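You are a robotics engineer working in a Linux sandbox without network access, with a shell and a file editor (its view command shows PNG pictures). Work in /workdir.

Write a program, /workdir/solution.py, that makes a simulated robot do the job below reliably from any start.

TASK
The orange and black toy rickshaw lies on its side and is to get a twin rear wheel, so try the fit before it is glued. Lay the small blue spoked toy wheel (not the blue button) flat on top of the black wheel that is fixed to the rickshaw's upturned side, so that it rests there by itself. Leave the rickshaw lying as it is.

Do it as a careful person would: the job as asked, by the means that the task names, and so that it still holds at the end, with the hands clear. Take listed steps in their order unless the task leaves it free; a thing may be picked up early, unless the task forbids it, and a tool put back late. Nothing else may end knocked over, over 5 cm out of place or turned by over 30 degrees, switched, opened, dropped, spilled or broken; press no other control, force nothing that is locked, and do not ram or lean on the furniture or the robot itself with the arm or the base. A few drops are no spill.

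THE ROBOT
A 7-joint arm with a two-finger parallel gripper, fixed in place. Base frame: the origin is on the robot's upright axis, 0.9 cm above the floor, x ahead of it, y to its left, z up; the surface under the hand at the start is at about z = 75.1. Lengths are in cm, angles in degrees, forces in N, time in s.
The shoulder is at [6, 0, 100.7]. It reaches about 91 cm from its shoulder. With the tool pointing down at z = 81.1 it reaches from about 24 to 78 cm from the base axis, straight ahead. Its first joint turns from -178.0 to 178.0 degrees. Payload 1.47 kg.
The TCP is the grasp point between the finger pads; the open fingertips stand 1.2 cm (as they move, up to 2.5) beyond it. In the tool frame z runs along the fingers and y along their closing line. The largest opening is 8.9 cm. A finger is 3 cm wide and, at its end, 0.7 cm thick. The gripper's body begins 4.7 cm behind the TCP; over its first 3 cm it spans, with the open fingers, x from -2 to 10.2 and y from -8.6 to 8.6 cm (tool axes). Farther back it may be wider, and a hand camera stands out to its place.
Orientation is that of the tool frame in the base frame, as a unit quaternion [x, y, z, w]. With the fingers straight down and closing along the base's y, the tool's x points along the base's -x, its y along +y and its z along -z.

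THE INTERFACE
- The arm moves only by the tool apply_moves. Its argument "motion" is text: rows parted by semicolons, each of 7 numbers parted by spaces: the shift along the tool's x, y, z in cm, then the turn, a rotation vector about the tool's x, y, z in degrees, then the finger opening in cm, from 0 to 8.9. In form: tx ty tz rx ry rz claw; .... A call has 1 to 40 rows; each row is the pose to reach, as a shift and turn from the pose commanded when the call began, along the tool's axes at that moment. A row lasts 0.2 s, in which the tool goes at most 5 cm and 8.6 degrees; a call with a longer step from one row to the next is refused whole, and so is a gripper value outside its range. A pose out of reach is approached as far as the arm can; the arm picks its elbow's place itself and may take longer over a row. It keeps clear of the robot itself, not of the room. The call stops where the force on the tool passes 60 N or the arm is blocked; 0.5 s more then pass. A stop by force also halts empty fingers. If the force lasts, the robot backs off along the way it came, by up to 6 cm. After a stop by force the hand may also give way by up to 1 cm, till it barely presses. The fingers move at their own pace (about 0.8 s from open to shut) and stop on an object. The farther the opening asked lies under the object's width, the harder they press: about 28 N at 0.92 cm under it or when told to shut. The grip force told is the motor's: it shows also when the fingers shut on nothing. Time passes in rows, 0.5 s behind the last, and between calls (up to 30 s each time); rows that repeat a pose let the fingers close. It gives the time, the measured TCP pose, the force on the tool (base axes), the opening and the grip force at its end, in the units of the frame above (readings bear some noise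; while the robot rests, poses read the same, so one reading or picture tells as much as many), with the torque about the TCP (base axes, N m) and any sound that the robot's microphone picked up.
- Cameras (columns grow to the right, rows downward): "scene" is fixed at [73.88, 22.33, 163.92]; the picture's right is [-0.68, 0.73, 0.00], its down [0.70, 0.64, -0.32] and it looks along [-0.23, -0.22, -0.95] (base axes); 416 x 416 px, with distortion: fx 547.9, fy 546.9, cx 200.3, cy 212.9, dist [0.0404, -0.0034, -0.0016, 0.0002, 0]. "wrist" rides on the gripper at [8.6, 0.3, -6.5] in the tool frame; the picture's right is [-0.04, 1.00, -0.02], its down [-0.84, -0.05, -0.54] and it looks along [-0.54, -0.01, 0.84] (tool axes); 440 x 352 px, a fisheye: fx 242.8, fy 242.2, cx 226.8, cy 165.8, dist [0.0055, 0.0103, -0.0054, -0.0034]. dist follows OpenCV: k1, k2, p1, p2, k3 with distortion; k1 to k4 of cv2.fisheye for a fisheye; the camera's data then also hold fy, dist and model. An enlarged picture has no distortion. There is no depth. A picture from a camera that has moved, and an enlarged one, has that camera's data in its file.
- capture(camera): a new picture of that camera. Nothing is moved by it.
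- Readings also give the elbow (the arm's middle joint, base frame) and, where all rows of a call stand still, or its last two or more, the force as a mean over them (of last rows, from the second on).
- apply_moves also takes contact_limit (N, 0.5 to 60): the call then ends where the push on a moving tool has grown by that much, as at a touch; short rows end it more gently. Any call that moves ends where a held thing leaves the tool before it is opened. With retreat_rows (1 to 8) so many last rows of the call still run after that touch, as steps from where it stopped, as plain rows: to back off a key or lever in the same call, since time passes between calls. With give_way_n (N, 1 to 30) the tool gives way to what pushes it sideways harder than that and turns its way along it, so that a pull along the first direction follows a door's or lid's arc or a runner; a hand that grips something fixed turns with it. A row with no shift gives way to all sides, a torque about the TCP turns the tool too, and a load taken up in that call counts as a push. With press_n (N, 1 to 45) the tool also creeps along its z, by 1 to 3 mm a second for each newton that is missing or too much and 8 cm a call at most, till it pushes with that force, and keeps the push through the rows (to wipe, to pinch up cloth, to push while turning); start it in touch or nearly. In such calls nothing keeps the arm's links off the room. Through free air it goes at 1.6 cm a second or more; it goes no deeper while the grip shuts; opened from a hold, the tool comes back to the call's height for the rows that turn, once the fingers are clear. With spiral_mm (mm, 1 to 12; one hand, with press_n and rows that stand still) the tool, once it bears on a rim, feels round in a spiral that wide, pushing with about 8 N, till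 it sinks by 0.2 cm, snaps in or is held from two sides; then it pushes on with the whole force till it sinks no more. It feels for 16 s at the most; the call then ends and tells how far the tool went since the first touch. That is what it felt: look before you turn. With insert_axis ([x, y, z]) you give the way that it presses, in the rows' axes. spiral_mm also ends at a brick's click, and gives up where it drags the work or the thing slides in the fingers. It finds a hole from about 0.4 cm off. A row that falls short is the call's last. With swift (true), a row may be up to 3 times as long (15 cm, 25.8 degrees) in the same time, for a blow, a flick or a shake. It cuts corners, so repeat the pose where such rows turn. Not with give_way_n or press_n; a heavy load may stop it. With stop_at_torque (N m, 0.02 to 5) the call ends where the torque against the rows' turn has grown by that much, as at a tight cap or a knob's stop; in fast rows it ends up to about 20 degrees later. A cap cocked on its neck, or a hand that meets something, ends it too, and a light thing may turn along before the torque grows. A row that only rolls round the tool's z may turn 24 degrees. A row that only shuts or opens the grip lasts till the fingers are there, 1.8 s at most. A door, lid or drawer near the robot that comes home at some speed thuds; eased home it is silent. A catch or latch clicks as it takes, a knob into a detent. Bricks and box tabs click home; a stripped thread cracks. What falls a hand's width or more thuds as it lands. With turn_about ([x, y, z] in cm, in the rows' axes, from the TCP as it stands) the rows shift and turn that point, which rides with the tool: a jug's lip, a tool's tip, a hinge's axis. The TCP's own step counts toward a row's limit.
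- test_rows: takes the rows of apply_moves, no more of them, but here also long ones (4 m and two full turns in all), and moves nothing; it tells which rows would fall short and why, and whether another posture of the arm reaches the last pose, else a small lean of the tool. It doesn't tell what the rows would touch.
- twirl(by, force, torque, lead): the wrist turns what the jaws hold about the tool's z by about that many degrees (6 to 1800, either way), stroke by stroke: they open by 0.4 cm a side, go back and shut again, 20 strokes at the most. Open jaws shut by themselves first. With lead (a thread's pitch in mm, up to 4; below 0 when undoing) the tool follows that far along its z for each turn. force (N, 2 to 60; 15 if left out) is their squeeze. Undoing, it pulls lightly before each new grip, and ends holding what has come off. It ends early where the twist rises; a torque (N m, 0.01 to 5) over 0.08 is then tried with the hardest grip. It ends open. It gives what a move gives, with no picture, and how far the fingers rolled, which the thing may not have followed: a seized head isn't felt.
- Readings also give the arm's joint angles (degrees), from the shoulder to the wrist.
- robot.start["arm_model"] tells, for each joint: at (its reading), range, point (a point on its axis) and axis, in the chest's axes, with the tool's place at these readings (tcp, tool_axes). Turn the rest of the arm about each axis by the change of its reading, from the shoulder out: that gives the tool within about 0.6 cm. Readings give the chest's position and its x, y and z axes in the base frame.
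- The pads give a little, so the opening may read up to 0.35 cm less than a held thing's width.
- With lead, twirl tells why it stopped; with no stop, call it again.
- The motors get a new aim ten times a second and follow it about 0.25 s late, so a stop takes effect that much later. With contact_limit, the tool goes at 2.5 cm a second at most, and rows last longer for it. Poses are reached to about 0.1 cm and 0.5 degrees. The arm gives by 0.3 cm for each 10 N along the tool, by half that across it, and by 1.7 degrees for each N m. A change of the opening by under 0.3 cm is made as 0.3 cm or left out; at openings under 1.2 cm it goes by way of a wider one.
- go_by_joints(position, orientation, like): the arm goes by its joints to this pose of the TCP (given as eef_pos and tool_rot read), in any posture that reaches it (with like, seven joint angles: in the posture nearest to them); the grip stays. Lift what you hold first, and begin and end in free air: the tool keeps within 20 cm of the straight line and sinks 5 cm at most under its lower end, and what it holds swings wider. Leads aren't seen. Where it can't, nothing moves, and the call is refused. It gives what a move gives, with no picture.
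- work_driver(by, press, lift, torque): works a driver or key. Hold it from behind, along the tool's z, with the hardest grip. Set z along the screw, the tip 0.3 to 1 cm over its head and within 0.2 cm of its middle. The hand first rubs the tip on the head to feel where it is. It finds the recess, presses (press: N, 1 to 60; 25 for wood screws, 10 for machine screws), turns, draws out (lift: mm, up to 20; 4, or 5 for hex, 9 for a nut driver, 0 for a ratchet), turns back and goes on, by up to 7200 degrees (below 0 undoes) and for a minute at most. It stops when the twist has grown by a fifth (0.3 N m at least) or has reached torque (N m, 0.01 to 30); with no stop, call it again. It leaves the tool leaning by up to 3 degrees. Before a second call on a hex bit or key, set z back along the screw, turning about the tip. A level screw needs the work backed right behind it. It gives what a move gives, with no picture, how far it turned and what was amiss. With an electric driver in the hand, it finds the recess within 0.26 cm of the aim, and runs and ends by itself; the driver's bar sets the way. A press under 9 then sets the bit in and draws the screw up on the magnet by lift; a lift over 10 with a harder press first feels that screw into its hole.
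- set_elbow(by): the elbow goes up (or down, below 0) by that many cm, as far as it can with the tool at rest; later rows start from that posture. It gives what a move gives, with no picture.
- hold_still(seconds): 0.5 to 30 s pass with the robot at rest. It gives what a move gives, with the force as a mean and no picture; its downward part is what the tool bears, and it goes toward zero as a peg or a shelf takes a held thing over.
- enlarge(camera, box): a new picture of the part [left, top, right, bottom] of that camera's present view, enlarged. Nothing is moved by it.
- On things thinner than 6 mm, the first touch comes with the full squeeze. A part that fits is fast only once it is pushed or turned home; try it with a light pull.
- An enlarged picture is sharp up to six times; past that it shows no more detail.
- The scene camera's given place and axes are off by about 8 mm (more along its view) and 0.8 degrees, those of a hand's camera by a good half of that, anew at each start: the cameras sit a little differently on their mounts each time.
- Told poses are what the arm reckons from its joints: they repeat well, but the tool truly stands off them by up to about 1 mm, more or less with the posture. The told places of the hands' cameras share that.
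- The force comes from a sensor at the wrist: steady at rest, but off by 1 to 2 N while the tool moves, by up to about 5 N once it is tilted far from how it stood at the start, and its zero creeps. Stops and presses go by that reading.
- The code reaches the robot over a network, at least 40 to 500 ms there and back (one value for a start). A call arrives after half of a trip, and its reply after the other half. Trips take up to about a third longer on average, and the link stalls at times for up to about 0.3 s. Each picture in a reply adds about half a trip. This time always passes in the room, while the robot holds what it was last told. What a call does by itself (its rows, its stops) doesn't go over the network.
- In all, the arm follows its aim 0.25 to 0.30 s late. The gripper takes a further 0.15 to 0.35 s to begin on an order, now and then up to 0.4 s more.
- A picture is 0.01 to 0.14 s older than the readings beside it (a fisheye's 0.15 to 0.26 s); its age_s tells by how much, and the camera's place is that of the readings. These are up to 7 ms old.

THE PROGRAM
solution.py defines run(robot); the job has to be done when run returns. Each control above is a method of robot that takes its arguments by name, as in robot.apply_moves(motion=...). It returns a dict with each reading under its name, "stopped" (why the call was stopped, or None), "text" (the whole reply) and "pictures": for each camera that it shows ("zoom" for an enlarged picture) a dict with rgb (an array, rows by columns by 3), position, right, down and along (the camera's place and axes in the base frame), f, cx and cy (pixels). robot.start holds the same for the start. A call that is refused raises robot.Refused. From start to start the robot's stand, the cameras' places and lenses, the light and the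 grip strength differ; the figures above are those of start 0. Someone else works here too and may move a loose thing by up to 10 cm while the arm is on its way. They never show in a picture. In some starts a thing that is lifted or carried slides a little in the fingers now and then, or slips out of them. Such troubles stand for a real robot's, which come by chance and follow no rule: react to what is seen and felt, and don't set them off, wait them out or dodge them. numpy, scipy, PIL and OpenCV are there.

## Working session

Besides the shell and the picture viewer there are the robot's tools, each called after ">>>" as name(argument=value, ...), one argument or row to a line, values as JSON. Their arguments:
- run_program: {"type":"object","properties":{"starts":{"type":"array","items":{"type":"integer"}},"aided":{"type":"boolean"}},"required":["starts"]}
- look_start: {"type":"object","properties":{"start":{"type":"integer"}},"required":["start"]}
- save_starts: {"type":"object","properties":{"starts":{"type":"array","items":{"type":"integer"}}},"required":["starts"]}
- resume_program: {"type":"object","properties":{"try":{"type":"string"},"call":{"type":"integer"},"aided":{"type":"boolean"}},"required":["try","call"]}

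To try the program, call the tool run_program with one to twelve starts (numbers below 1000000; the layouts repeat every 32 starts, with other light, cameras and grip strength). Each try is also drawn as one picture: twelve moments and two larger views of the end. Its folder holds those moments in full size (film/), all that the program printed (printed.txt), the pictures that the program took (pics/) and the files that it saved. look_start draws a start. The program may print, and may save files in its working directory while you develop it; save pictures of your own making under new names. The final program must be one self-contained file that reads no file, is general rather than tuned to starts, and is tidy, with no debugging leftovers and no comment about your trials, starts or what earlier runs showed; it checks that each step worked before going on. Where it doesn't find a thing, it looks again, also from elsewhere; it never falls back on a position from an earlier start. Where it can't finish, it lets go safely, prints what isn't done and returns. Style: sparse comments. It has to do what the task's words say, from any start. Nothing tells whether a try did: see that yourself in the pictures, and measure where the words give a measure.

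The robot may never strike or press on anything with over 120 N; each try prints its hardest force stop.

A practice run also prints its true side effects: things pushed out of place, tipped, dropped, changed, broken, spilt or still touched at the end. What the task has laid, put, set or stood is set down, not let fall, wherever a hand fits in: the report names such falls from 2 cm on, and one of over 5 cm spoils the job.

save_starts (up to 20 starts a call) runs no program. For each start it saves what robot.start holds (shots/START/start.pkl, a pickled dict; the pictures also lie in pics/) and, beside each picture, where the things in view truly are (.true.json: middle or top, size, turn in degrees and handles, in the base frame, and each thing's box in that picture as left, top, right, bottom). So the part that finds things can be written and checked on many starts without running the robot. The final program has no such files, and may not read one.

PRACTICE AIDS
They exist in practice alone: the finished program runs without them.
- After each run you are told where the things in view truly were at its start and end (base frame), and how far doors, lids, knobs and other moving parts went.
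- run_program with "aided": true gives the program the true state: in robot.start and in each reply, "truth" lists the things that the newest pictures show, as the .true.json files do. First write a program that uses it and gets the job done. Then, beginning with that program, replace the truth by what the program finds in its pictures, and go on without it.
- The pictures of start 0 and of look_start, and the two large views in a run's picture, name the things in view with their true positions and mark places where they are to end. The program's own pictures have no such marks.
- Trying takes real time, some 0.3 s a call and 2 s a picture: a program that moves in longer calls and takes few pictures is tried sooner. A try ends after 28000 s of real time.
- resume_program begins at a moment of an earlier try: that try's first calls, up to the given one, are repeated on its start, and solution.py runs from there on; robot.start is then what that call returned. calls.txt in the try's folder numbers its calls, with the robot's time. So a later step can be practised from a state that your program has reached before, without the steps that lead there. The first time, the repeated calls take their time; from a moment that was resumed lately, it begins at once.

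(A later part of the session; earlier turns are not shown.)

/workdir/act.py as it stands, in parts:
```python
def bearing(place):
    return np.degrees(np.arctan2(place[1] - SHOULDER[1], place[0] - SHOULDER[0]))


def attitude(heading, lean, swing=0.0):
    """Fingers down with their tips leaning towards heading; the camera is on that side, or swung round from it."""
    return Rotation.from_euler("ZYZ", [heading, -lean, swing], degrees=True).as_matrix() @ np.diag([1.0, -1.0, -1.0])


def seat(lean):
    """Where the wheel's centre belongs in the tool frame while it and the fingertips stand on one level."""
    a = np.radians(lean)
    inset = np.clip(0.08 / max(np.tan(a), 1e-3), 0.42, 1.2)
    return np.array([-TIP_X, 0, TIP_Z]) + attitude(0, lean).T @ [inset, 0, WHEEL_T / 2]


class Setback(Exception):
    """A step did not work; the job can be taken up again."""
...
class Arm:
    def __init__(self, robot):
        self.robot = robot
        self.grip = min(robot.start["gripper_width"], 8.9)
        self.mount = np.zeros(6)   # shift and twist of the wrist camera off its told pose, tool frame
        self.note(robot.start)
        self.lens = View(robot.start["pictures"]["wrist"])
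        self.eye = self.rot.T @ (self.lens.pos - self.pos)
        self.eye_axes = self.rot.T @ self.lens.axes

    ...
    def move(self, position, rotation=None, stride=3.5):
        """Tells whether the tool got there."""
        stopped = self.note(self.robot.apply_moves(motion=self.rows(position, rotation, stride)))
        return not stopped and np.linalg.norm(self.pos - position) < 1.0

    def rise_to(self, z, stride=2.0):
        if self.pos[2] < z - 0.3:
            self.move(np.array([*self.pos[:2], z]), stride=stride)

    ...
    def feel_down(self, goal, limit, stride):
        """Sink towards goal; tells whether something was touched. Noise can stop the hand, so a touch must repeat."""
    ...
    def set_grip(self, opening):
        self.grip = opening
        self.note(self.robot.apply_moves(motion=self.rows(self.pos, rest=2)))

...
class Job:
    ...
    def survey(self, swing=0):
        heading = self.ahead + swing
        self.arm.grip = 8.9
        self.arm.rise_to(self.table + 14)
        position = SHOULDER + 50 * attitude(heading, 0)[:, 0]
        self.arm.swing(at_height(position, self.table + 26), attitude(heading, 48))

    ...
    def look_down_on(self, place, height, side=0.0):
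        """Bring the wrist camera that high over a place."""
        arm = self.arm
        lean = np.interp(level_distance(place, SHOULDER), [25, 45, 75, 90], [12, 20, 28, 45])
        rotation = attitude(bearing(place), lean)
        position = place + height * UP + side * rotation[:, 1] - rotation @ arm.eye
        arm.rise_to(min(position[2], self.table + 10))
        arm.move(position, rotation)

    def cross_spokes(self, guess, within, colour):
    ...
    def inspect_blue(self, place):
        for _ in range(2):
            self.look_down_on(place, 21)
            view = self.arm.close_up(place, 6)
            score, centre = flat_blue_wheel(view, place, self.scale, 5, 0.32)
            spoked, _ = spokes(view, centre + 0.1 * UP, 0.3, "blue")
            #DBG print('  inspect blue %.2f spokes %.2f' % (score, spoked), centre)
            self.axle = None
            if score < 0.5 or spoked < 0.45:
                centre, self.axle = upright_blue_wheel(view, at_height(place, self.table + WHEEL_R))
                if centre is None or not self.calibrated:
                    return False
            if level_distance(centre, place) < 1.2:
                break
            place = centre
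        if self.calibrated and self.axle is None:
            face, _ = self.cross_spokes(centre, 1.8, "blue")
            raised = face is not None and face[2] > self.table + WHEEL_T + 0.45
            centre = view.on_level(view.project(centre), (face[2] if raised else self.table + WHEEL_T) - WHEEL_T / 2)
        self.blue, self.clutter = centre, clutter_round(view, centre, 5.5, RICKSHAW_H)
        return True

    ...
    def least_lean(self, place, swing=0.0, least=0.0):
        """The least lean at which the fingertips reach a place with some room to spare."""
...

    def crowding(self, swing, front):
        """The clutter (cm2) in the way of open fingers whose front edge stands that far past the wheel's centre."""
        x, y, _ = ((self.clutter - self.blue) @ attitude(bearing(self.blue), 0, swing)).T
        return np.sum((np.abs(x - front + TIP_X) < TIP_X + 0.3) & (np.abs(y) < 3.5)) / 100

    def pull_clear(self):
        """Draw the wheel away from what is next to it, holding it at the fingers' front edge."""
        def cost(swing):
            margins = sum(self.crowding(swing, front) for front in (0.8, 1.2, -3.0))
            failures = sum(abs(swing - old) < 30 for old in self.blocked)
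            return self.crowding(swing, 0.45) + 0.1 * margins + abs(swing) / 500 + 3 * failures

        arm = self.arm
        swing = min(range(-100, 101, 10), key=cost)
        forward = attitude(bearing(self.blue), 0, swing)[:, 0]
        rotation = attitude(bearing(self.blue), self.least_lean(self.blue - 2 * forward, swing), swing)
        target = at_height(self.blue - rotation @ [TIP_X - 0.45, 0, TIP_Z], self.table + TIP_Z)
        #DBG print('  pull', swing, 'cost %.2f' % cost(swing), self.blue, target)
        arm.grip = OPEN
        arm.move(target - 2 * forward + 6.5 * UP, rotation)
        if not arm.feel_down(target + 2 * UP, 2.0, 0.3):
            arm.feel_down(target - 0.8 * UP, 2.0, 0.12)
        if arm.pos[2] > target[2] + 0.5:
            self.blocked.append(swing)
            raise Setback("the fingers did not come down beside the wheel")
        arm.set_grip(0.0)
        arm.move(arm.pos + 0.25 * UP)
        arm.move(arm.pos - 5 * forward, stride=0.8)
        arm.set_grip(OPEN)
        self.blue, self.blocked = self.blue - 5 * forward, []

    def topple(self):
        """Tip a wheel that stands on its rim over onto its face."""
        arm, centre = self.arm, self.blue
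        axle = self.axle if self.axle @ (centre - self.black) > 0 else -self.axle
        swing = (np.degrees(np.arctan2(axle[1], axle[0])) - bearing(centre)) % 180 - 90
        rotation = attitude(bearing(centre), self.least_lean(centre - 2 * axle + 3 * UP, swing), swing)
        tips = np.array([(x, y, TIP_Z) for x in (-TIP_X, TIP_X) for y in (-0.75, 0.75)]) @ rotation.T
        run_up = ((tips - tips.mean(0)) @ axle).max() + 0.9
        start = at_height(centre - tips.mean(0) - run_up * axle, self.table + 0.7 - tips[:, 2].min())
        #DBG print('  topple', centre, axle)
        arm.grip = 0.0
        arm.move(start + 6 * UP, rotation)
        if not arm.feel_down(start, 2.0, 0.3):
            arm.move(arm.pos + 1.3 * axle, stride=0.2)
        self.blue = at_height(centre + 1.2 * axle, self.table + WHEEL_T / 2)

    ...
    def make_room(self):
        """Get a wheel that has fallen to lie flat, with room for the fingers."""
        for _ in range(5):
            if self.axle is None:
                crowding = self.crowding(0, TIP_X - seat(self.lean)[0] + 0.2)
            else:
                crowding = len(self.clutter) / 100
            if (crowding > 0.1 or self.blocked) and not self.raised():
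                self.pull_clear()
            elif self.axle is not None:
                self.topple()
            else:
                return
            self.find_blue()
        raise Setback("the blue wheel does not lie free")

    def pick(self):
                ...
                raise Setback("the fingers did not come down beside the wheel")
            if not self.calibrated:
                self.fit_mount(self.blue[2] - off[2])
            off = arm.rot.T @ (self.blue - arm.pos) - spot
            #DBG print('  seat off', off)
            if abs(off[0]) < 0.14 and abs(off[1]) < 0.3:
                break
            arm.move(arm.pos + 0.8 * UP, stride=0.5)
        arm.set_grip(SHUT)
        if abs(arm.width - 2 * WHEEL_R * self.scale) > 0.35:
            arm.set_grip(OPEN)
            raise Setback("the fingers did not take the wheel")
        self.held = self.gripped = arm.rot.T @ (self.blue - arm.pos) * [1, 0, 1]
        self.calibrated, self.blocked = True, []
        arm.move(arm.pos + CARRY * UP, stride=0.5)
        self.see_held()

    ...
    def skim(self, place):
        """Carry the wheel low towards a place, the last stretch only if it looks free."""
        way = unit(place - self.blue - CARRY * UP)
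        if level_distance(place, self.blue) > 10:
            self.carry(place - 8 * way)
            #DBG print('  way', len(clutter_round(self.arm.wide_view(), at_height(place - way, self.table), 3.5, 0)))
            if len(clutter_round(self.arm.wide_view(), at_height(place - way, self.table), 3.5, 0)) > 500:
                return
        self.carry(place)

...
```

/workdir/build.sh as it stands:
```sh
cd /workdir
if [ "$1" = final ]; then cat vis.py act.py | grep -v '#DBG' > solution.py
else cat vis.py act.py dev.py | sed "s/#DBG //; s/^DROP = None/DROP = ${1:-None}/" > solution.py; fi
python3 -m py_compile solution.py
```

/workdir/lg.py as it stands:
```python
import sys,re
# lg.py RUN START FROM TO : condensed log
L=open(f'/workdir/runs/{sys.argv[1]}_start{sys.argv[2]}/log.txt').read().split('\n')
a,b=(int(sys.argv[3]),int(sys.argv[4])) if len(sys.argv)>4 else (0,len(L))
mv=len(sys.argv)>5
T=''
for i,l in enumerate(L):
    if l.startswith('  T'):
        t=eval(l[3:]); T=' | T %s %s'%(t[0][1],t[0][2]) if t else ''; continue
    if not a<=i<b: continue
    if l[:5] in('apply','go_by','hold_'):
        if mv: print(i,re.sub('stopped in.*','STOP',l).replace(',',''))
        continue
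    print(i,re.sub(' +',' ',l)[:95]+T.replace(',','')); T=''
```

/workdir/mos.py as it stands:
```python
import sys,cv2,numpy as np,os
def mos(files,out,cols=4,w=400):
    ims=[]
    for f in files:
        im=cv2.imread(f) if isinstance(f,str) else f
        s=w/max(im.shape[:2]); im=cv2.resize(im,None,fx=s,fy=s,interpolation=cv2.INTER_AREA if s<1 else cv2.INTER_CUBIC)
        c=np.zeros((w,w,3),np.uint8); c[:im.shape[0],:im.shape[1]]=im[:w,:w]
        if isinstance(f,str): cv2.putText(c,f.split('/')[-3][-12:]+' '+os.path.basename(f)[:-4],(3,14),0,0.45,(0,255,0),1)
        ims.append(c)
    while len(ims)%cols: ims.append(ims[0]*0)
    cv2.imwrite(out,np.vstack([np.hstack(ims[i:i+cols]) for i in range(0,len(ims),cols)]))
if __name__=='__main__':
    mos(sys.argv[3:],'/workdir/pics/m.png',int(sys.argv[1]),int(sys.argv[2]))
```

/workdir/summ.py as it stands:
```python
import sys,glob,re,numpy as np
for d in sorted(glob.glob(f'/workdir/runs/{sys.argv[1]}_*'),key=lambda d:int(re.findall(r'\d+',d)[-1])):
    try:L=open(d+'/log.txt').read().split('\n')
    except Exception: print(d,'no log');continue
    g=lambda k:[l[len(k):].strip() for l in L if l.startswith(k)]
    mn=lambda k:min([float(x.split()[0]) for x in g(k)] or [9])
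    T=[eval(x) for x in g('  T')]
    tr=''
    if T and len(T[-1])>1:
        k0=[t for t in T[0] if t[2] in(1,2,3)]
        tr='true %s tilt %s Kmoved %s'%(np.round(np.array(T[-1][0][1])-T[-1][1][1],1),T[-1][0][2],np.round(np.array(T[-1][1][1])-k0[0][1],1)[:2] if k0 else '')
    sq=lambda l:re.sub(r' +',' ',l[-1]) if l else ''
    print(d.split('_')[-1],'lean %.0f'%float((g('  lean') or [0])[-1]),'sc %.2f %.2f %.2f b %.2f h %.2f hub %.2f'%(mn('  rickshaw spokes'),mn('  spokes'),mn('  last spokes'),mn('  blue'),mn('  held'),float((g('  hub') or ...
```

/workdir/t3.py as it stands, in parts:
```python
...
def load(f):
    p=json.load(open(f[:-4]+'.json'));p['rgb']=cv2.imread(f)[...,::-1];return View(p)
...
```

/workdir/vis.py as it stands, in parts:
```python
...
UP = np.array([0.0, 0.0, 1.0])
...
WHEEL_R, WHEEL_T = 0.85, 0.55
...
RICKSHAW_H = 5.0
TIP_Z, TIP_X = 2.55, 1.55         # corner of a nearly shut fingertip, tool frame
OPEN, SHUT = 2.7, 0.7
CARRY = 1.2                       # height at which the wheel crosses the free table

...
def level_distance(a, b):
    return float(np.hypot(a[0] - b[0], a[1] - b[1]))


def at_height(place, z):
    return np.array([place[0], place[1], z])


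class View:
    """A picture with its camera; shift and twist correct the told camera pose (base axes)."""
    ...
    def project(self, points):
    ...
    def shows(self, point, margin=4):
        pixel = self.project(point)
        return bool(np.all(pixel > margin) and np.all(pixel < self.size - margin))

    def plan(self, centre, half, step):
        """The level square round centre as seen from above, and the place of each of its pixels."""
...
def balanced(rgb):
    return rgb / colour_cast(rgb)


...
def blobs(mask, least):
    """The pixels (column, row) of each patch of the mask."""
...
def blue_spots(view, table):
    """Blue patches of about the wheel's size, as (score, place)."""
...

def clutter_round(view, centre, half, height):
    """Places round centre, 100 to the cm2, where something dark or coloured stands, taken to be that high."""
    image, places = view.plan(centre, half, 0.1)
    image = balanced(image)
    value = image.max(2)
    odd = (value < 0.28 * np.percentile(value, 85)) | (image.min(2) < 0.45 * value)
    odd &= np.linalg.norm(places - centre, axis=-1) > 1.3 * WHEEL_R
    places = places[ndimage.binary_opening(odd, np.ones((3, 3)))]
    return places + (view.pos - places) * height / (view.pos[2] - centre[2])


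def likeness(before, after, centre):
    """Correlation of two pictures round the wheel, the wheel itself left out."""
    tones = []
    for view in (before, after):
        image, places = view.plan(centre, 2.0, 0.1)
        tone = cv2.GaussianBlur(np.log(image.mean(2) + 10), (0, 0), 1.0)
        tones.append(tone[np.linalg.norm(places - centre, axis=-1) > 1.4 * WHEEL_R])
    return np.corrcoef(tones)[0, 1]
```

View /workdir/pics/m.png

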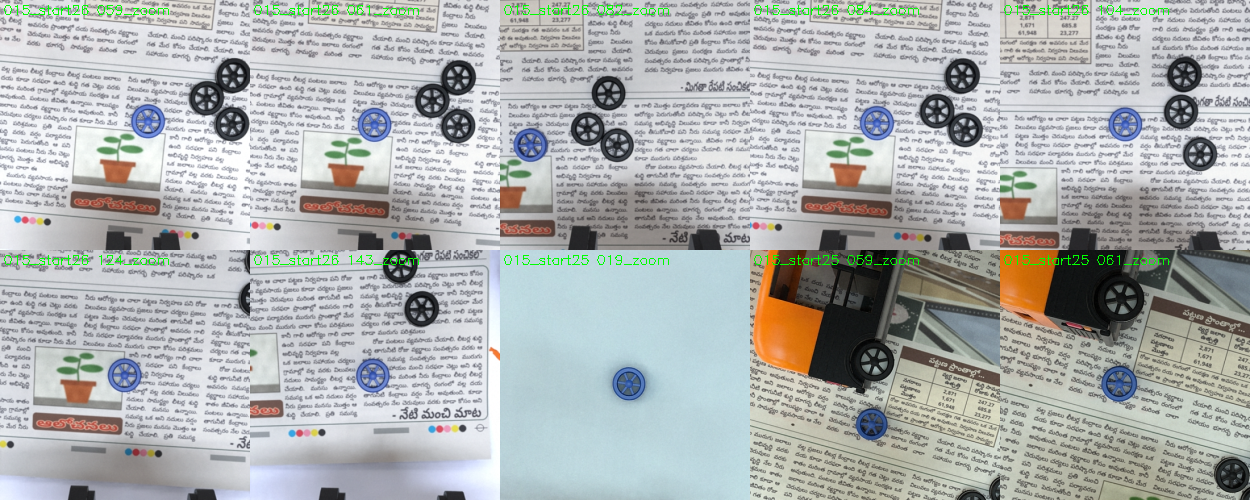

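```bash
cd /workdir && python3 lg.py 015 25 91 99 m | cut -c1-90; grep -v "^  T" runs/015_start29/log.txt | grep -E "held|hub|laid|seat|last sp|result" | sed -n 4,18p | cut -c1-75; python3 summ.py 015 | sed -E 's/sc .* true/true/'; grep -h -A2 "seat off" runs/01[345]_*/log.txt | grep -A1 "seat off" | grep apply | awk '{print $9,$11}' | tr -d ']' | tr '\n' ';'
```

```text
91 apply 97.2 [72.23 0.21 84.18] F [-0.4 -0.1 0.1] w 2.68 0.1  
92 apply 98.4 [72.22 0.21 84.18] F [-0.2 0.1 0.4] w 2.68 0.0  
93 apply 105.7 [72.22 0.23 78.09] F [-0.3 0.1 0.4] w 2.72 0.1 STOP
94 apply 107.1 [72.21 0.24 78.08] F [-0.4 0.2 0.8] w 2.68 0.0 STOP
95  touch True off [-0.03 -0.03 -0.07] | T [71.5 0.3 75.6] 0
96  seat off [-0.03 0.03 0.06]
97 apply 109.3 [72.22 0.23 78.09] F [-0.4 0.2 0.1] w 0.6 0.1  
98 apply 111.4 [72.22 0.23 78.09] F [-0.4 0.1 0.1] w 2.68 0.0  
  last spokes 0.85 [78.48  5.59 81.36] before [78.5   5.57 81.36]
  seat off [-0.08 -0.03  0.08]
  hub 0.68
  held 0.68 [-1.05 -0.08  2.46] level [-0.22 -0.07 -0.02]
  last spokes 0.88 [78.59  6.11 81.36] before [78.48  5.59 81.36]
  hub 0.71
  held 0.71 [-1.09 -0.12  2.45] level [-0.26 -0.12 -0.03]
  hub 0.71
  held 0.71 [-1.09 -0.12  2.45] level [-0.25 -0.12 -0.03]
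  hub 0.70
  held 0.70 [-1.08 -0.1   2.45] level [-0.25 -0.1  -0.03]
  laid True off [-0.03 -0.02  0.27] push 0.2
  hub 0.70
  held 0.70 [-1.14 -0.09  2.45] level [-0.31 -0.09 -0.03]
  result [ 0.27 -0.18 -0.01] alike 0.99
start0 lean 15 sc 0.90 0.92 0.92 b 0.90 h 0.43 hub 0.87 n 3 1 True off [-0.01 -0.03 0.07] push 0.7 0.6 
start25 lean 8 sc 0.65 0.88 0.83 b 0.89 h 0.79 hub 0.82 n 3 1 True off [-0.13 -0.03 0.1 ] push 1.4 0.0 
start26 lean 4 true [ 0.1 -0.1  0.5] tilt 2 Kmoved [-4.6  0. ]
start27 lean 4 true [0.2 0.1 0.5] tilt 2 Kmoved [0.  0.1]
start28 lean 4 true [0.1 0.  0.5] tilt 2 Kmoved [-0.1 -0.2]
start29 lean 6 true [0.  0.  0.5] tilt 1 Kmoved [0.2 0.5]
0.7 1.73;0.4 1.73;0.6 1.68;0.8 1.68;0.4 1.68;1.0 1.72;-0.2 1.72;0.6 1.71;0.7 1.77;0.6 1.73;0.5 1.73;0.8 1.72;0.7 1.72;0.6 1.71;0.2 1.71;0.8 1.73;1.0 1.73;0.4 1.73;0.8 1.68;0.9 1.68;0.5 1.72;0.0 1.72;1.0 1.72;1.0 1.72;1.1 1.73;1.0 1.67;0.6 1.67;0.8 1.72;0.9 1.72;0.7 1.72;0.5 1.72;0.1 1.71;-0.3 1.71;0.5 1.71;0.4 1.71;0.2 1.71;0.7 1.71;0.6 1.72;0.1 0.6;0.7 1.72;0.7 1.71;0.1 1.68;0.6 1.68;0.4 1.72;-0.2 1.72;0.6 1.71;0.9 1.71;0.5 1.69;1.0 1.76;0.8 1.58;
```

```bash
cd /workdir && python3 - <<'E'
s=open('act.py').read()
def rep(a,b):
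    global s
    assert s.count(a)==1,(s.count(a),a)
    s=s.replace(a,b)
def between(a,b,new):
    global s
    s=s[:s.index(a)]+new+s[s.index(b):]
between("    def crowding(self","    def topple(self",'''    def crowding(self, swing, front):
        """The clutter (cm2) in the way of open fingers whose front edge stands that far past the wheel's centre."""
        x, y, z = ((self.clutter - self.blue) @ attitude(bearing(self.blue), 0, swing)).T
        return np.sum((np.abs(x - front + TIP_X) < TIP_X + 0.3) & (np.abs(y) < 2.2 + 0.26 * z)) / 100

    def pull_clear(self):
        """Take the wheel by the fingers' front edge and set it down farther from what is next to it."""
        def cost(swing):
            margins = sum(self.crowding(swing, front) for front in (0.8, 1.2, -1.5, -4.5))
            failures = sum(abs(swing - old) < 30 for old in self.blocked)
            return self.crowding(swing, 0.45) + 0.1 * margins + abs(swing) / 500 + 0.5 * failures

        arm = self.arm
        swing = min(range(-100, 101, 10), key=cost)
        forward = attitude(bearing(self.blue), 0, swing)[:, 0]
        rotation = attitude(bearing(self.blue), self.least_lean(self.blue - 2 * forward, swing), swing)
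        target = at_height(self.blue - rotation @ [TIP_X - 0.45, 0, TIP_Z],
                           self.table - fingertips(rotation, OPEN)[:, 2].min())
        #DBG print('  pull', swing, 'cost %.2f' % cost(swing), self.blue, target)
        arm.grip = OPEN
        arm.move(target - 2 * forward + 6.5 * UP, rotation)
        if not arm.feel_down(target + 2 * UP, 2.0, 0.3):
            arm.feel_down(target - 0.8 * UP, 2.0, 0.12)
        if arm.pos[2] > target[2] + 0.35:
            self.blocked.append(swing)
            raise Setback("the fingers did not come down beside the wheel")
        flat = self.axle is None
        arm.move(arm.pos + (OFF_PAPER if flat else 0.5) * UP)
        spot = arm.pos - 5 * forward
        arm.set_grip(SHUT if flat else 0.0)
        arm.move(arm.pos + CARRY * (UP - 0.6 * forward), stride=0.4)
        arm.move(spot + CARRY * UP, stride=0.8)
        arm.feel_down(spot + 0.1 * UP, 2.0, 0.12)
        arm.set_grip(OPEN)
        self.blue, self.blocked = self.blue - 5 * forward, []

''')
rep("        tips = np.array([(x, y, TIP_Z) for x in (-TIP_X, TIP_X) for y in (-0.75, 0.75)]) @ rotation.T\n","        tips = fingertips(rotation, 0.0)\n")
rep("def seat(lean):",'''def fingertips(rotation, opening):
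    """The outer corners of the fingertips from the TCP, base axes."""
    return np.array([(x, y * (opening / 2 + 0.7), TIP_Z) for x in (-TIP_X, TIP_X) for y in (-1, 1)]) @ rotation.T


def seat(lean):''')
rep('''        arm.set_grip(SHUT)
        if abs(arm.width''','''        if level_distance(self.blue, self.home) > 5 and touched:
            arm.move(arm.pos + OFF_PAPER * UP)
        arm.set_grip(SHUT)
        if abs(arm.width''')
open('act.py','w').write(s)
s=open('vis.py').read()
rep("CARRY = 1.2 ","OFF_PAPER = 0.12                  # lift that keeps shutting fingers from rucking the newspaper\nCARRY = 1.2 ")
between("def clutter_round(","def likeness(",'''def clutter_round(view, centre, half):
    """Points (100 to the cm2) on things round centre: large patches count as tall, small black ones as low."""
    image, places = view.plan(centre, half, 0.1)
    image = balanced(image)
    value = image.max(2)
    dark = value < 0.28 * np.percentile(value, 85)
    odd = (dark | (image.min(2) < 0.3 * value)) & (np.linalg.norm(places - centre, axis=-1) > 1.3 * WHEEL_R)
    points = [np.zeros((0, 3))]
    for pixels in blobs(ndimage.binary_opening(odd, np.ones((2, 2))), 40):
        patch = tuple(pixels.T[::-1])
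        if len(pixels) > 700:
            points.append(places[patch] + (view.pos - places[patch]) * RICKSHAW_H / (view.pos[2] - centre[2]))
        elif dark[patch].mean() > 0.7:
            points.append(places[patch])
    return np.concatenate(points)


''')
open('vis.py','w').write(s)
E
sed -i 's/, 3.5, 0))/, 3.5))/; s/clutter_round(view, centre, 5.5, RICKSHAW_H)/clutter_round(view, centre, 5.5)/' act.py
cat > t9.py <<'E'
import json,re,glob,cv2,numpy as np
from vis import *
from mos import mos
ims=[];seen=[]
for d in sorted(glob.glob('runs/01[45]_*')):
    Z=sorted(glob.glob(d+'/pics/*_zoom.png')); L=open(d+'/log.txt').read().split('\n'); k=-1; last=np.zeros(3)
    for l in L:
        if l.startswith('  T'): k+=1; T=eval(l[3:])
        if l.startswith('  inspect blue') and k<len(Z) and k>9 and T and int(Z[k].split('/')[-1][:3])<100:
            g=np.array(T[0][1]); j=json.load(open(Z[k][:-4]+'.json')); j['rgb']=cv2.imread(Z[k])[...,::-1]; v=View(j)
            if level_distance(v.pos,g)>1.3 or level_distance(g,last)<1.5 or np.hypot(*g[:2])<55: continue
            last=g; c=clutter_round(v,g,5.5); im=cv2.imread(Z[k])
            for p in c[::2]: cv2.circle(im,tuple(v.project(at_height(p,g[2])).astype(int).tolist()),1,(0,0,255) if p[2]>g[2]+1 else (0,255,0),-1)
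            ims.append(im)
print(len(ims)); mos(ims[:18],'pics/m.png',6,200)
E
python3 t9.py; sh build.sh "(32,34.5)"
```

```text
17
```

View /workdir/pics/m.png

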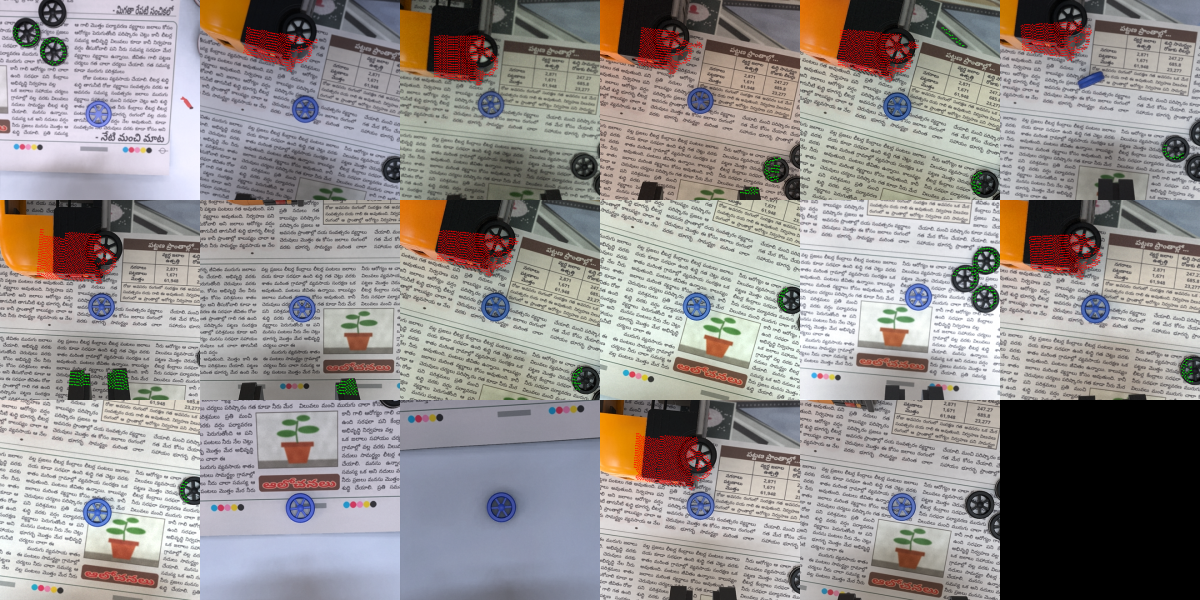

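```bash
cd /workdir && python3 - <<'E'
s=open('act.py').read()
def rep(a,b):
    global s
    assert s.count(a)==1,(s.count(a),a)
    s=s.replace(a,b)
rep('''        arm.rise_to(min(position[2], self.table + 10))
''','''        arm.rise_to(min(position[2], self.table + 10))
        arm.grip = WIDE
''')
s=s.replace("self.arm.grip = 8.9","self.arm.grip = WIDE").replace('min(robot.start["gripper_width"], 8.9)','min(robot.start["gripper_width"], WIDE)')
rep('''        self.arm.grip = WIDE
        self.arm.rise_to(self.table + 14)
''','''        self.arm.rise_to(self.table + 14)
''')
rep('''                crowding = len(self.clutter) / 100
''','''                x, y, z = (self.clutter - self.blue).T
                crowding = np.sum(np.hypot(x, y) < 2.9 + 0.26 * z) / 100
''')
open('act.py','w').write(s)
s=open('vis.py').read()
rep("OPEN, SHUT = 2.7, 0.7","WIDE, OPEN, SHUT = 8.9, 2.7, 0.7")
open('vis.py','w').write(s)
E
sh build.sh "(32.3,35.3)"
```

```text
(no output)
```

>>> run_program(
  starts=[26,30,31,32,38,40],
  aided=true,
)

```text
start 26: the program ran to its end; ended at 140 s after 104 calls; force stops 0; side effects: none; picture: runs/016_start26/film.png
truly, at the start (base frame, cm): toy wheel middle [48.7, 1.0, 75.7], turned -95.0 degrees; toy wheel middle [78.5, -4.0, 80.2], turned -85.0 degrees; sponge middle [54.3, 39.8, 77.1]; sanding block middle [53.7, 54.3, 76.9], turned -135.0 degrees; wooden plaque middle [67.0, 33.3, 76.0], turned -117.0 degrees
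truly, at the end (base frame, cm): toy wheel middle [78.6, -4.1, 80.7], turned -120.0 degrees; toy wheel middle [78.5, -4.0, 80.2], turned -85.0 degrees; toy wheel middle [71.4, -10.2, 75.7], turned -70.0 degrees; toy wheel middle [72.3, -12.0, 75.7], turned -45.0 degrees; toy wheel middle [70.1, -11.7, 75.7], turned -95.0 degrees; toy rickshaw middle [82.0, -1.9, 77.9], turned -8.0 degrees; newspaper middle [77.5, -3.2, 75.5], its own corners [[67.6, 15.2, 77.7], [61.2, -18.2, 76.1], [88.3, -22.6, 75.4], [93.9, 11.8, 75.9]], 100% lying open; orange paint jar middle [72.6, -22.2, 77.3], turned -130.0 degrees; red paint jar middle [69.2, -22.4, 77.3], turned -123.0 degrees; yellow paint jar cap middle [76.6, -22.1, 76.1], turned -95.0 degrees; green paint jar middle [74.5, -24.7, 77.3], turned -157.0 degrees; blue paint jar middle [71.4, -25.2, 77.3], turned -165.0 degrees; yellow paint jar middle [68.1, -25.4, 77.3], turned -155.0 degrees; orange paint jar cap middle [78.9, -24.0, 76.1], turned -95.0 degrees; blue paint jar cap middle [81.9, -25.4, 76.1], turned -95.0 degrees; green paint jar cap middle [79.1, -27.0, 76.1], turned -95.0 degrees
truly, parts that move: glue gun trigger slides from 0 (shut) to 14 (open) mm: -0 at the start, -0 to -0 on the way, -0 at the end; glue gun stand turns from 0 (shut) to 80 (open) degrees: 0 at the start, 0 to 0 on the way, 0 at the end
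Inject drop at 32.5
Trying again: the wheel has left the fingers.
  result [ 0.1  -0.07  0.02] alike 1.00
Done: the blue wheel rests on the rickshaw's black wheel.

start 30: the program ran to its end; ended at 129 s after 96 calls; force stops 0; side effects: none; picture: runs/016_start30/film.png
truly, at the start (base frame, cm): toy wheel middle [46.8, 1.9, 75.4], turned -93.0 degrees; toy wheel middle [76.8, -2.2, 80.0], turned -83.0 degrees; toy wheel middle [68.5, -10.2, 75.5], turned -93.0 degrees; toy wheel middle [69.8, -8.7, 75.5], turned -68.0 degrees; toy wheel middle [70.8, -10.5, 75.5], turned -44.0 degrees; newspaper middle [75.7, -1.5, 75.2], its own corners [[65.2, 16.6, 77.5], [59.8, -17.0, 75.8], [87.0, -20.6, 75.2], [91.6, 13.9, 75.6]], 100% lying open; red paint jar middle [68.0, -20.9, 77.1], turned -121.0 degrees; toy rickshaw middle [80.2, -0.1, 77.7], turned -6.0 degrees; yellow paint jar middle [67.0, -24.0, 77.1], turned -153.0 degrees; glue gun trigger middle [59.0, -29.1, 77.2], slid to -0.0 (shut 0.0, open 1.4); orange paint jar middle [71.3, -20.6, 77.1], turned -128.0 degrees; sponge middle [51.3, 36.4, 76.8]; glue gun middle [60.7, -27.6, 77.4], turned 4.0 degrees; blue paint jar middle [70.3, -23.6, 77.1], turned -163.0 degrees
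truly, at the end (base frame, cm): toy wheel middle [76.7, -2.2, 80.5], turned 43.0 degrees; toy wheel middle [76.7, -2.3, 79.9], turned -84.0 degrees; toy wheel middle [69.8, -8.7, 75.5], turned -68.0 degrees; toy wheel middle [70.8, -10.5, 75.5], turned -44.0 degrees; toy wheel middle [68.5, -10.2, 75.5], turned -93.0 degrees; toy rickshaw middle [80.2, -0.1, 77.7], turned -6.0 degrees; newspaper middle [75.7, -1.5, 75.2], its own corners [[65.2, 16.6, 77.5], [59.8, -17.0, 75.7], [87.0, -20.6, 75.2], [91.7, 13.9, 75.6]], 100% lying open; orange paint jar middle [71.3, -20.6, 77.1], turned -128.0 degrees; red paint jar middle [68.0, -20.9, 77.1], turned -121.0 degrees; yellow paint jar cap middle [75.3, -20.3, 75.8], turned -94.0 degrees; green paint jar middle [73.3, -23.1, 77.1], turned -155.0 degrees; blue paint jar middle [70.3, -23.6, 77.1], turned -163.0 degrees; yellow paint jar middle [67.0, -24.0, 77.1], turned -153.0 degrees; orange paint jar cap middle [77.7, -22.2, 75.8], turned -93.0 degrees; blue paint jar cap middle [80.8, -23.5, 75.8], turned -93.0 degrees; green paint jar cap middle [78.0, -25.3, 75.8], turned -93.0 degrees
truly, parts that move: glue gun trigger slides from 0 (shut) to 14 (open) mm: -0 at the start, -0 to -0 on the way, -0 at the end; glue gun stand turns from 0 (shut) to 80 (open) degrees: 0 at the start, 0 to 0 on the way, 0 at the end
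Inject drop at 34.0
Trying again: the wheel has left the fingers.
  result [ 0.03 -0.05  0.02] alike 1.00
Done: the blue wheel rests on the rickshaw's black wheel.

start 31: the program ran to its end; ended at 164 s after 114 calls; force stops 0; side effects: none; picture: runs/016_start31/film.png
truly, at the start (base frame, cm): toy wheel middle [47.2, 9.4, 76.1], turned -89.0 degrees; toy wheel middle [77.4, 7.6, 80.6], turned -79.0 degrees; glue gun trigger middle [61.9, -20.6, 77.9], slid to -0.0 (shut 0.0, open 1.4); toy wheel middle [69.8, -1.0, 76.1], turned -89.0 degrees; glue gun middle [63.4, -18.9, 78.0], turned 8.0 degrees; red paint jar middle [70.1, -11.7, 77.7], turned -117.0 degrees; toy wheel middle [70.9, 0.6, 76.1], turned -64.0 degrees; yellow paint jar middle [69.4, -14.8, 77.7], turned -149.0 degrees; toy wheel middle [72.1, -1.1, 76.1], turned -39.0 degrees; orange paint jar middle [73.5, -11.1, 77.7], turned -124.0 degrees; glue gun stand middle [69.8, -20.7, 78.8], turned to 0.0 degrees (shut 0.0, open 80.0); blue paint jar middle [72.6, -14.2, 77.7], turned -159.0 degrees; green paint jar middle [75.7, -13.5, 77.7], turned -151.0 degrees; newspaper middle [76.3, 8.2, 75.9], its own corners [[64.4, 25.4, 78.1], [61.7, -8.4, 76.4], [89.1, -9.9, 75.8], [90.9, 24.9, 76.2]], 100% lying open; yellow paint jar cap middle [77.4, -10.6, 76.5], turned -89.0 degrees; clay saucer middle [71.9, -22.7, 76.5], turned -89.0 degrees
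truly, at the end (base frame, cm): toy wheel middle [77.5, 7.7, 81.1], turned -93.0 degrees; toy wheel middle [77.4, 7.6, 80.6], turned -79.0 degrees; toy wheel middle [71.0, 0.6, 76.1], turned -64.0 degrees; toy wheel middle [72.1, -1.1, 76.1], turned -39.0 degrees; toy wheel middle [69.8, -1.0, 76.1], turned -89.0 degrees; toy rickshaw middle [80.6, 10.0, 78.3], turned -1.0 degrees; newspaper middle [76.3, 8.2, 75.9], its own corners [[64.4, 25.4, 78.1], [61.7, -8.4, 76.4], [89.1, -9.9, 75.8], [91.0, 24.9, 76.2]], 100% lying open; orange paint jar middle [73.5, -11.1, 77.7], turned -124.0 degrees; red paint jar middle [70.1, -11.7, 77.7], turned -117.0 degrees; yellow paint jar cap middle [77.4, -10.6, 76.4], turned -89.0 degrees; green paint jar middle [75.7, -13.5, 77.7], turned -151.0 degrees; blue paint jar middle [72.6, -14.2, 77.7], turned -159.0 degrees; orange paint jar cap middle [80.0, -12.2, 76.4], turned -89.0 degrees; yellow paint jar middle [69.4, -14.8, 77.7], turned -149.0 degrees; blue paint jar cap middle [83.1, -13.3, 76.4], turned -89.0 degrees; green paint jar cap middle [80.5, -15.3, 76.4], turned -89.0 degrees
truly, parts that move: glue gun trigger slides from 0 (shut) to 14 (open) mm: -0 at the start, -0 to -0 on the way, -0 at the end; glue gun stand turns from 0 (shut) to 80 (open) degrees: 0 at the start, 0 to 0 on the way, 0 at the end
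Inject drop at 32.9
Trying again: the wheel has left the fingers.
Trying again: the wheel does not sit flat in the fingers.
  result [0.13 0.19 0.04] alike 1.00
Done: the blue wheel rests on the rickshaw's black wheel.

start 32: the program ran to its end; ended at 170 s after 124 calls; force stops 0; side effects: none; picture: runs/016_start32/film.png
truly, at the start (base frame, cm): toy wheel middle [51.8, 8.9, 75.4], turned -84.0 degrees; toy wheel middle [82.0, 10.0, 79.9], turned -74.0 degrees; sponge middle [52.6, 41.5, 76.8]; sanding block middle [53.5, 60.6, 76.6], turned -85.0 degrees; wooden plaque middle [65.6, 43.1, 75.7], turned -101.0 degrees
truly, at the end (base frame, cm): toy wheel middle [82.0, 10.0, 80.4], turned -109.0 degrees; toy wheel middle [82.1, 10.0, 79.9], turned -74.0 degrees; toy wheel middle [76.2, 2.5, 75.4], turned -59.0 degrees; toy wheel middle [77.5, 0.9, 75.4], turned -34.0 degrees; toy wheel middle [75.2, 0.8, 75.4], turned -84.0 degrees; toy rickshaw middle [85.1, 12.7, 77.6], turned 4.0 degrees; newspaper middle [80.8, 10.6, 75.2], its own corners [[67.6, 26.7, 77.4], [67.7, -7.3, 75.8], [95.1, -6.5, 75.1], [94.0, 28.4, 75.6]], 100% lying open; orange paint jar middle [79.9, -9.0, 77.0], turned -119.0 degrees; red paint jar middle [76.6, -9.9, 77.0], turned -112.0 degrees; yellow paint jar cap middle [83.6, -8.3, 75.8], turned -81.0 degrees; green paint jar middle [82.3, -11.1, 77.0], turned -146.0 degrees; blue paint jar middle [79.3, -12.2, 77.0], turned -154.0 degrees; orange paint jar cap middle [86.5, -9.5, 75.8], turned -84.0 degrees; yellow paint jar middle [76.2, -13.1, 77.0], turned -144.0 degrees; blue paint jar cap middle [89.7, -10.3, 75.8], turned -84.0 degrees; green paint jar cap middle [87.3, -12.5, 75.8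], turned -84.0 degrees
truly, parts that move: glue gun trigger slides from 0 (shut) to 14 (open) mm: -0 at the start, -0 to -0 on the way, -0 at the end; glue gun stand turns from 0 (shut) to 80 (open) degrees: 0 at the start, 0 to 0 on the way, 0 at the end
Trying again: the wheel has left the fingers.
Inject drop at 34.2
Trying again: the wheel has left the fingers.
  result [ 0.02  0.13 -0.09] alike 0.98
Done: the blue wheel rests on the rickshaw's black wheel.

start 38: the program ran to its end; ended at 108 s after 87 calls; force stops 0; side effects: none; picture: runs/016_start38/film.png
truly, at the start (base frame, cm): toy wheel middle [44.5, 7.6, 77.2], turned -88.0 degrees; toy wheel middle [74.7, 6.1, 81.7], turned -78.0 degrees; glue gun middle [60.9, -20.6, 79.2], turned 9.0 degrees; glue gun trigger middle [59.4, -22.2, 79.0], slid to -0.0 (shut 0.0, open 1.4); glue gun stand middle [67.3, -22.3, 79.9], turned to 0.0 degrees (shut 0.0, open 80.0); yellow paint jar middle [66.8, -16.4, 78.8], turned -148.0 degrees; rear axle middle [55.6, -41.8, 78.1], turned to 0.0 degrees (shut 0.0, open 360.0); red paint jar middle [67.5, -13.3, 78.8], turned -116.0 degrees; clay saucer middle [69.4, -24.3, 77.6], turned -88.0 degrees; blue paint jar middle [70.1, -15.8, 78.8], turned -158.0 degrees; toy truck middle [56.4, -45.2, 79.4], turned -76.0 degrees; orange paint jar middle [70.9, -12.7, 78.8], turned -123.0 degrees; green paint jar middle [73.1, -15.0, 78.8], turned -150.0 degrees; front axle middle [57.2, -48.4, 78.1], turned to 0.0 degrees (shut 0.0, open 360.0); red paint jar cap middle [75.0, -18.8, 77.6], turned -88.0 degrees; glue gun cord middle [56.3, -49.0, 77.6]
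truly, at the end (base frame, cm): toy wheel middle [74.7, 6.3, 82.2], turned 19.0 degrees; toy wheel middle [74.7, 6.1, 81.7], turned -79.0 degrees; toy wheel middle [68.3, -1.0, 77.2], turned -64.0 degrees; toy wheel middle [69.5, -2.6, 77.2], turned -39.0 degrees; toy wheel middle [67.2, -2.6, 77.2], turned -88.0 degrees; toy rickshaw middle [77.9, 8.5, 79.5], turned -1.0 degrees; newspaper middle [73.6, 6.7, 77.0], its own corners [[61.6, 23.8, 79.2], [59.1, -10.1, 77.6], [86.5, -11.4, 77.0], [88.1, 23.5, 77.4]], 100% lying open; orange paint jar middle [70.9, -12.7, 78.8], turned -123.0 degrees; red paint jar middle [67.5, -13.3, 78.8], turned -116.0 degrees; yellow paint jar cap middle [74.8, -12.1, 77.6], turned -88.0 degrees; green paint jar middle [73.1, -15.0, 78.8], turned -150.0 degrees; blue paint jar middle [70.1, -15.8, 78.8], turned -158.0 degrees; yellow paint jar middle [66.8, -16.4, 78.8], turned -148.0 degrees; orange paint jar cap middle [77.4, -13.7, 77.6], turned -88.0 degrees; blue paint jar cap middle [80.5, -14.8, 77.6], turned -88.0 degrees; green paint jar cap middle [77.9, -16.8, 77.6], turned -88.0 degrees
truly, parts that move: glue gun trigger slides from 0 (shut) to 14 (open) mm: -0 at the start, -0 to -0 on the way, -0 at the end; glue gun stand turns from 0 (shut) to 80 (open) degrees: 0 at the start, 0 to 0 on the way, 0 at the end; rear axle turns from 0 (shut) to 360 (open) degrees: 0 at the start, 0 to 0 on the way, 0 at the end; front axle turns from 0 (shut) to 360 (open) degrees: 0 at the start, 0 to 0 on the way, 0 at the end
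Inject drop at 34.2
Trying again: the wheel has left the fingers.
  result [ 0.13  0.14 -0.06] alike 1.00
Done: the blue wheel rests on the rickshaw's black wheel.

start 40: the program ran to its end; ended at 187 s after 172 calls; force stops 0; side effects: none; picture: runs/016_start40/film.png
truly, at the start (base frame, cm): toy wheel middle [48.2, 7.7, 75.6], turned -95.0 degrees; toy wheel middle [78.1, 2.8, 80.1], turned -85.0 degrees; sponge middle [53.9, 40.0, 77.0]; toy wheel middle [69.6, -5.0, 75.7], turned -95.0 degrees; toy wheel middle [70.9, -3.5, 75.7], turned -70.0 degrees; toy wheel middle [71.9, -5.3, 75.7], turned -45.0 degrees; newspaper middle [77.0, 3.6, 75.4], its own corners [[67.0, 21.9, 77.7], [60.8, -11.5, 76.0], [87.9, -15.8, 75.4], [93.3, 18.6, 75.8]], 100% lying open; glue gun trigger middle [59.7, -23.6, 77.4], slid to -0.0 (shut 0.0, open 1.4); red paint jar middle [68.8, -15.6, 77.3], turned -123.0 degrees
truly, at the end (base frame, cm): toy wheel middle [71.7, -12.0, 76.1], turned 55.0 degrees; toy wheel middle [78.1, 2.8, 80.1], turned -85.0 degrees; glue gun trigger middle [59.7, -23.6, 77.4], slid to -0.0 (shut 0.0, open 1.4); glue gun middle [61.4, -22.1, 77.6], turned 3.0 degrees; red paint jar middle [68.8, -15.6, 77.3], turned -123.0 degrees; toy wheel middle [69.6, -5.0, 75.7], turned -95.0 degrees; yellow paint jar middle [67.8, -18.7, 77.3], turned -155.0 degrees; toy wheel middle [70.9, -3.5, 75.7], turned -70.0 degrees; glue gun stand middle [67.6, -24.5, 78.4], turned to 0.0 degrees (shut 0.0, open 80.0); toy wheel middle [71.9, -5.3, 75.7], turned -45.0 degrees; blue paint jar middle [71.1, -18.4, 77.3], turned -165.0 degrees; orange paint jar middle [72.2, -15.4, 77.3], turned -130.0 degrees; green paint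 jar middle [74.2, -17.9, 77.3], turned -157.0 degrees; clay saucer middle [69.5, -26.7, 76.0], turned -95.0 degrees; yellow paint jar cap middle [76.2, -15.2, 76.0], turned -95.0 degrees; newspaper middle [77.0, 3.6, 75.4], its own corners [[67.0, 21.9, 77.7], [60.8, -11.5, 76.0], [87.9, -15.8, 75.4], [93.3, 18.6, 75.8]], 100% lying open
truly, parts that move: glue gun trigger slides from 0 (shut) to 14 (open) mm: -0 at the start, -0 to -0 on the way, -0 at the end; glue gun stand turns from 0 (shut) to 80 (open) degrees: 0 at the start, 0 to 0 on the way, 0 at the end; rear axle turns from 0 (shut) to 360 (open) degrees: 0 at the start, 0 to 0 on the way, 0 at the end; front axle turns from 0 (shut) to 360 (open) degrees: 0 at the start, 0 to 0 on the way, 0 at the end; steel box lid turns from 0 (shut) to 105 (open) degrees: -0 at the start, -0 to -0 on the way, -0 at the end
Inject drop at 34.9
Trying again: the wheel has left the fingers.
Not done: the blue wheel is not laid on the black wheel (the blue spoked wheel was not found).
```

```bash
cd /workdir && python3 lg.py 016 40 50 200 | cut -c1-90 | head -20; cat > t10.py <<'E'
import json,re,glob,cv2,sys,numpy as np
from vis import *
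from mos import mos
np.set_printoptions(precision=1,suppress=True)
g=np.array([71.7,-12.0,76.1]); ims=[]; last={}
for f in sorted(glob.glob('runs/016_start40/pics/*_[ws]*.png')):
    if int(f.split('/')[-1][:3])<50: continue
    j=json.load(open(f[:-4]+'.json')); j['rgb']=cv2.imread(f)[...,::-1]; v=View(j)
    if 'wrist' in f: key=tuple(np.round(v.pos/3))
    if (f[-9:],key) in last or not v.shows(g): continue
    last[(f[-9:],key)]=1
    print(f[-13:-4],[('%.2f'%s,p) for s,p in blue_spots(v,75.4) if level_distance(p,g)<3],end='; ')
    u,w=v.project(g).astype(int); ims.append(cv2.copyMakeBorder(cv2.imread(f),30,30,30,30,0)[w:w+60,u:u+60])
mos(ims[:16],'pics/m.png',8,140)
E
python3 t10.py
```

```text
51  last spokes 0.83 [78.05 2.94 80.4 ] before [78.1 2.88 80.4 ] | T [71.7 2.6 81.9] 0
52 Inject drop at 34.9
55 Trying again: the wheel has left the fingers.
56  lean 4.0
60  inspect blue 0.29 spokes 0.15 [80.32 5.58 73.34] | T [71.0 -11.8 76.2] 88
63  inspect blue 0.45 spokes 0.08 [ 71.41 -10.95 65.5 ] | T [71.0 -11.8 76.2] 88
66  inspect blue 0.46 spokes 0.07 [ 70.86 -11.66 66.9 ] | T [71.0 -11.8 76.2] 88
67  topple [ 71.09 -11.7 76.22] [ 0.89 -0.45 -0. ]
74  inspect blue 0.87 spokes 0.24 [ 71.88 -11.92 75.29] | T [71.7 -12.0 76.1] 139
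77  inspect blue 0.05 spokes 0.03 [ 41.17 -30.33 70.1 ] | T [71.7 -12.0 76.1] 139
80  inspect blue 0.87 spokes 0.32 [ 71.91 -11.69 74.77] | T [71.7 -12.0 76.1] 139
83  inspect blue 0.12 spokes 0.05 [ 42.6 -28.88 67.04] | T [71.7 -12.0 76.1] 139
88  inspect blue 0.88 spokes 0.25 [ 71.87 -11.81 74.9 ] | T [71.7 -12.0 76.1] 139
91  inspect blue 0.12 spokes 0.06 [ 44.75 -19.68 68.35] | T [71.7 -12.0 76.1] 139
94  inspect blue 0.03 spokes 0.01 [25.49 38.06 75.78] | T [71.7 -12.0 76.1] 139
99  inspect blue 0.03 spokes 0.01 [53.66 3.42 76.88] | T [71.7 -12.0 76.1] 139
102  inspect blue 0.03 spokes 0.01 [ 19.78 -14.91 70.64] | T [71.7 -12.0 76.1] 139
107  inspect blue 0.93 spokes 0.11 [ 81.73 -18.57 79.17] | T [71.7 -12.0 76.1] 139
110  inspect blue 0.02 spokes 0.00 [ 62.3 -30.91 81.44] | T [71.7 -12.0 76.1] 139
113  inspect blue 0.04 spokes 0.03 [45.18 14.39 74.19] | T [71.7 -12.0 76.1] 139
056_wrist [('0.62', array([ 70.7, -11.8,  75.7]))]; 057_scene [('0.68', array([ 69.7, -13.5,  75.7]))]; 071_wrist [('0.41', array([ 72. , -11.4,  75.7]))]; 073_scene [('0.46', array([ 70.4, -13.6,  75.7]))]; 077_scene [('0.44', array([ 70.4, -13.6,  75.7]))]; 080_wrist [('0.38', array([ 72.1, -11.4,  75.7]))]; 081_scene [('0.41', array([ 70.4, -13.6,  75.7]))]; 087_wrist [('0.34', array([ 72.4, -11.5,  75.7]))]; 088_scene [('0.44', array([ 70.4, -13.6,  75.7]))]; 091_wrist [('0.37', array([ 72.1, -11.4,  75.7]))]; 092_scene [('0.40', array([ 70.4, -13.7,  75.7]))]; 096_scene [('0.43', array([ 70.4, -13.6,  75.7]))]; 101_wrist [('0.47', array([ 71.7, -11.7,  75.7]))]; 102_scene [('0.42', array([ 70.5, -13.8,  75.7]))]; 105_scene [('0.45', array([ 70.4, -13.6,  75.7]))]; 109_scene [('0.46', array([ 70.4, -13.6,  75.7]))]; 113_scene [('0.44', array([ 70.4, -13.6,  75.7]))]; 116_wrist [('0.15',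 array([ 73.3, -11.2,  75.7]))]; 117_scene [('0.43', array([ 70.4, -13.6,  75.7]))]; 122_wrist [('0.29', array([ 71.7, -11.1,  75.7]))]; 123_scene [('0.42', array([ 70.4, -13.7,  75.7]))]; 126_wrist [('0.04', array([ 73. , -10.5,  75.7]))]; 127_scene [('0.42', array([ 70.4, -13.6,  75.7]))]; 150_wrist []; 151_scene [('0.44', array([ 70.4, -13.6,  75.7]))]; 155_scene [('0.44', array([ 70.4, -13.6,  75.7]))]; 178_wrist [('0.25', array([ 71.8, -11. ,  75.7]))]; 179_scene [('0.42', array([ 70.4, -13.7,  75.7]))]; 182_wrist []; 183_scene [('0.44', array([ 70.4, -13.7,  75.7]))]; 
```

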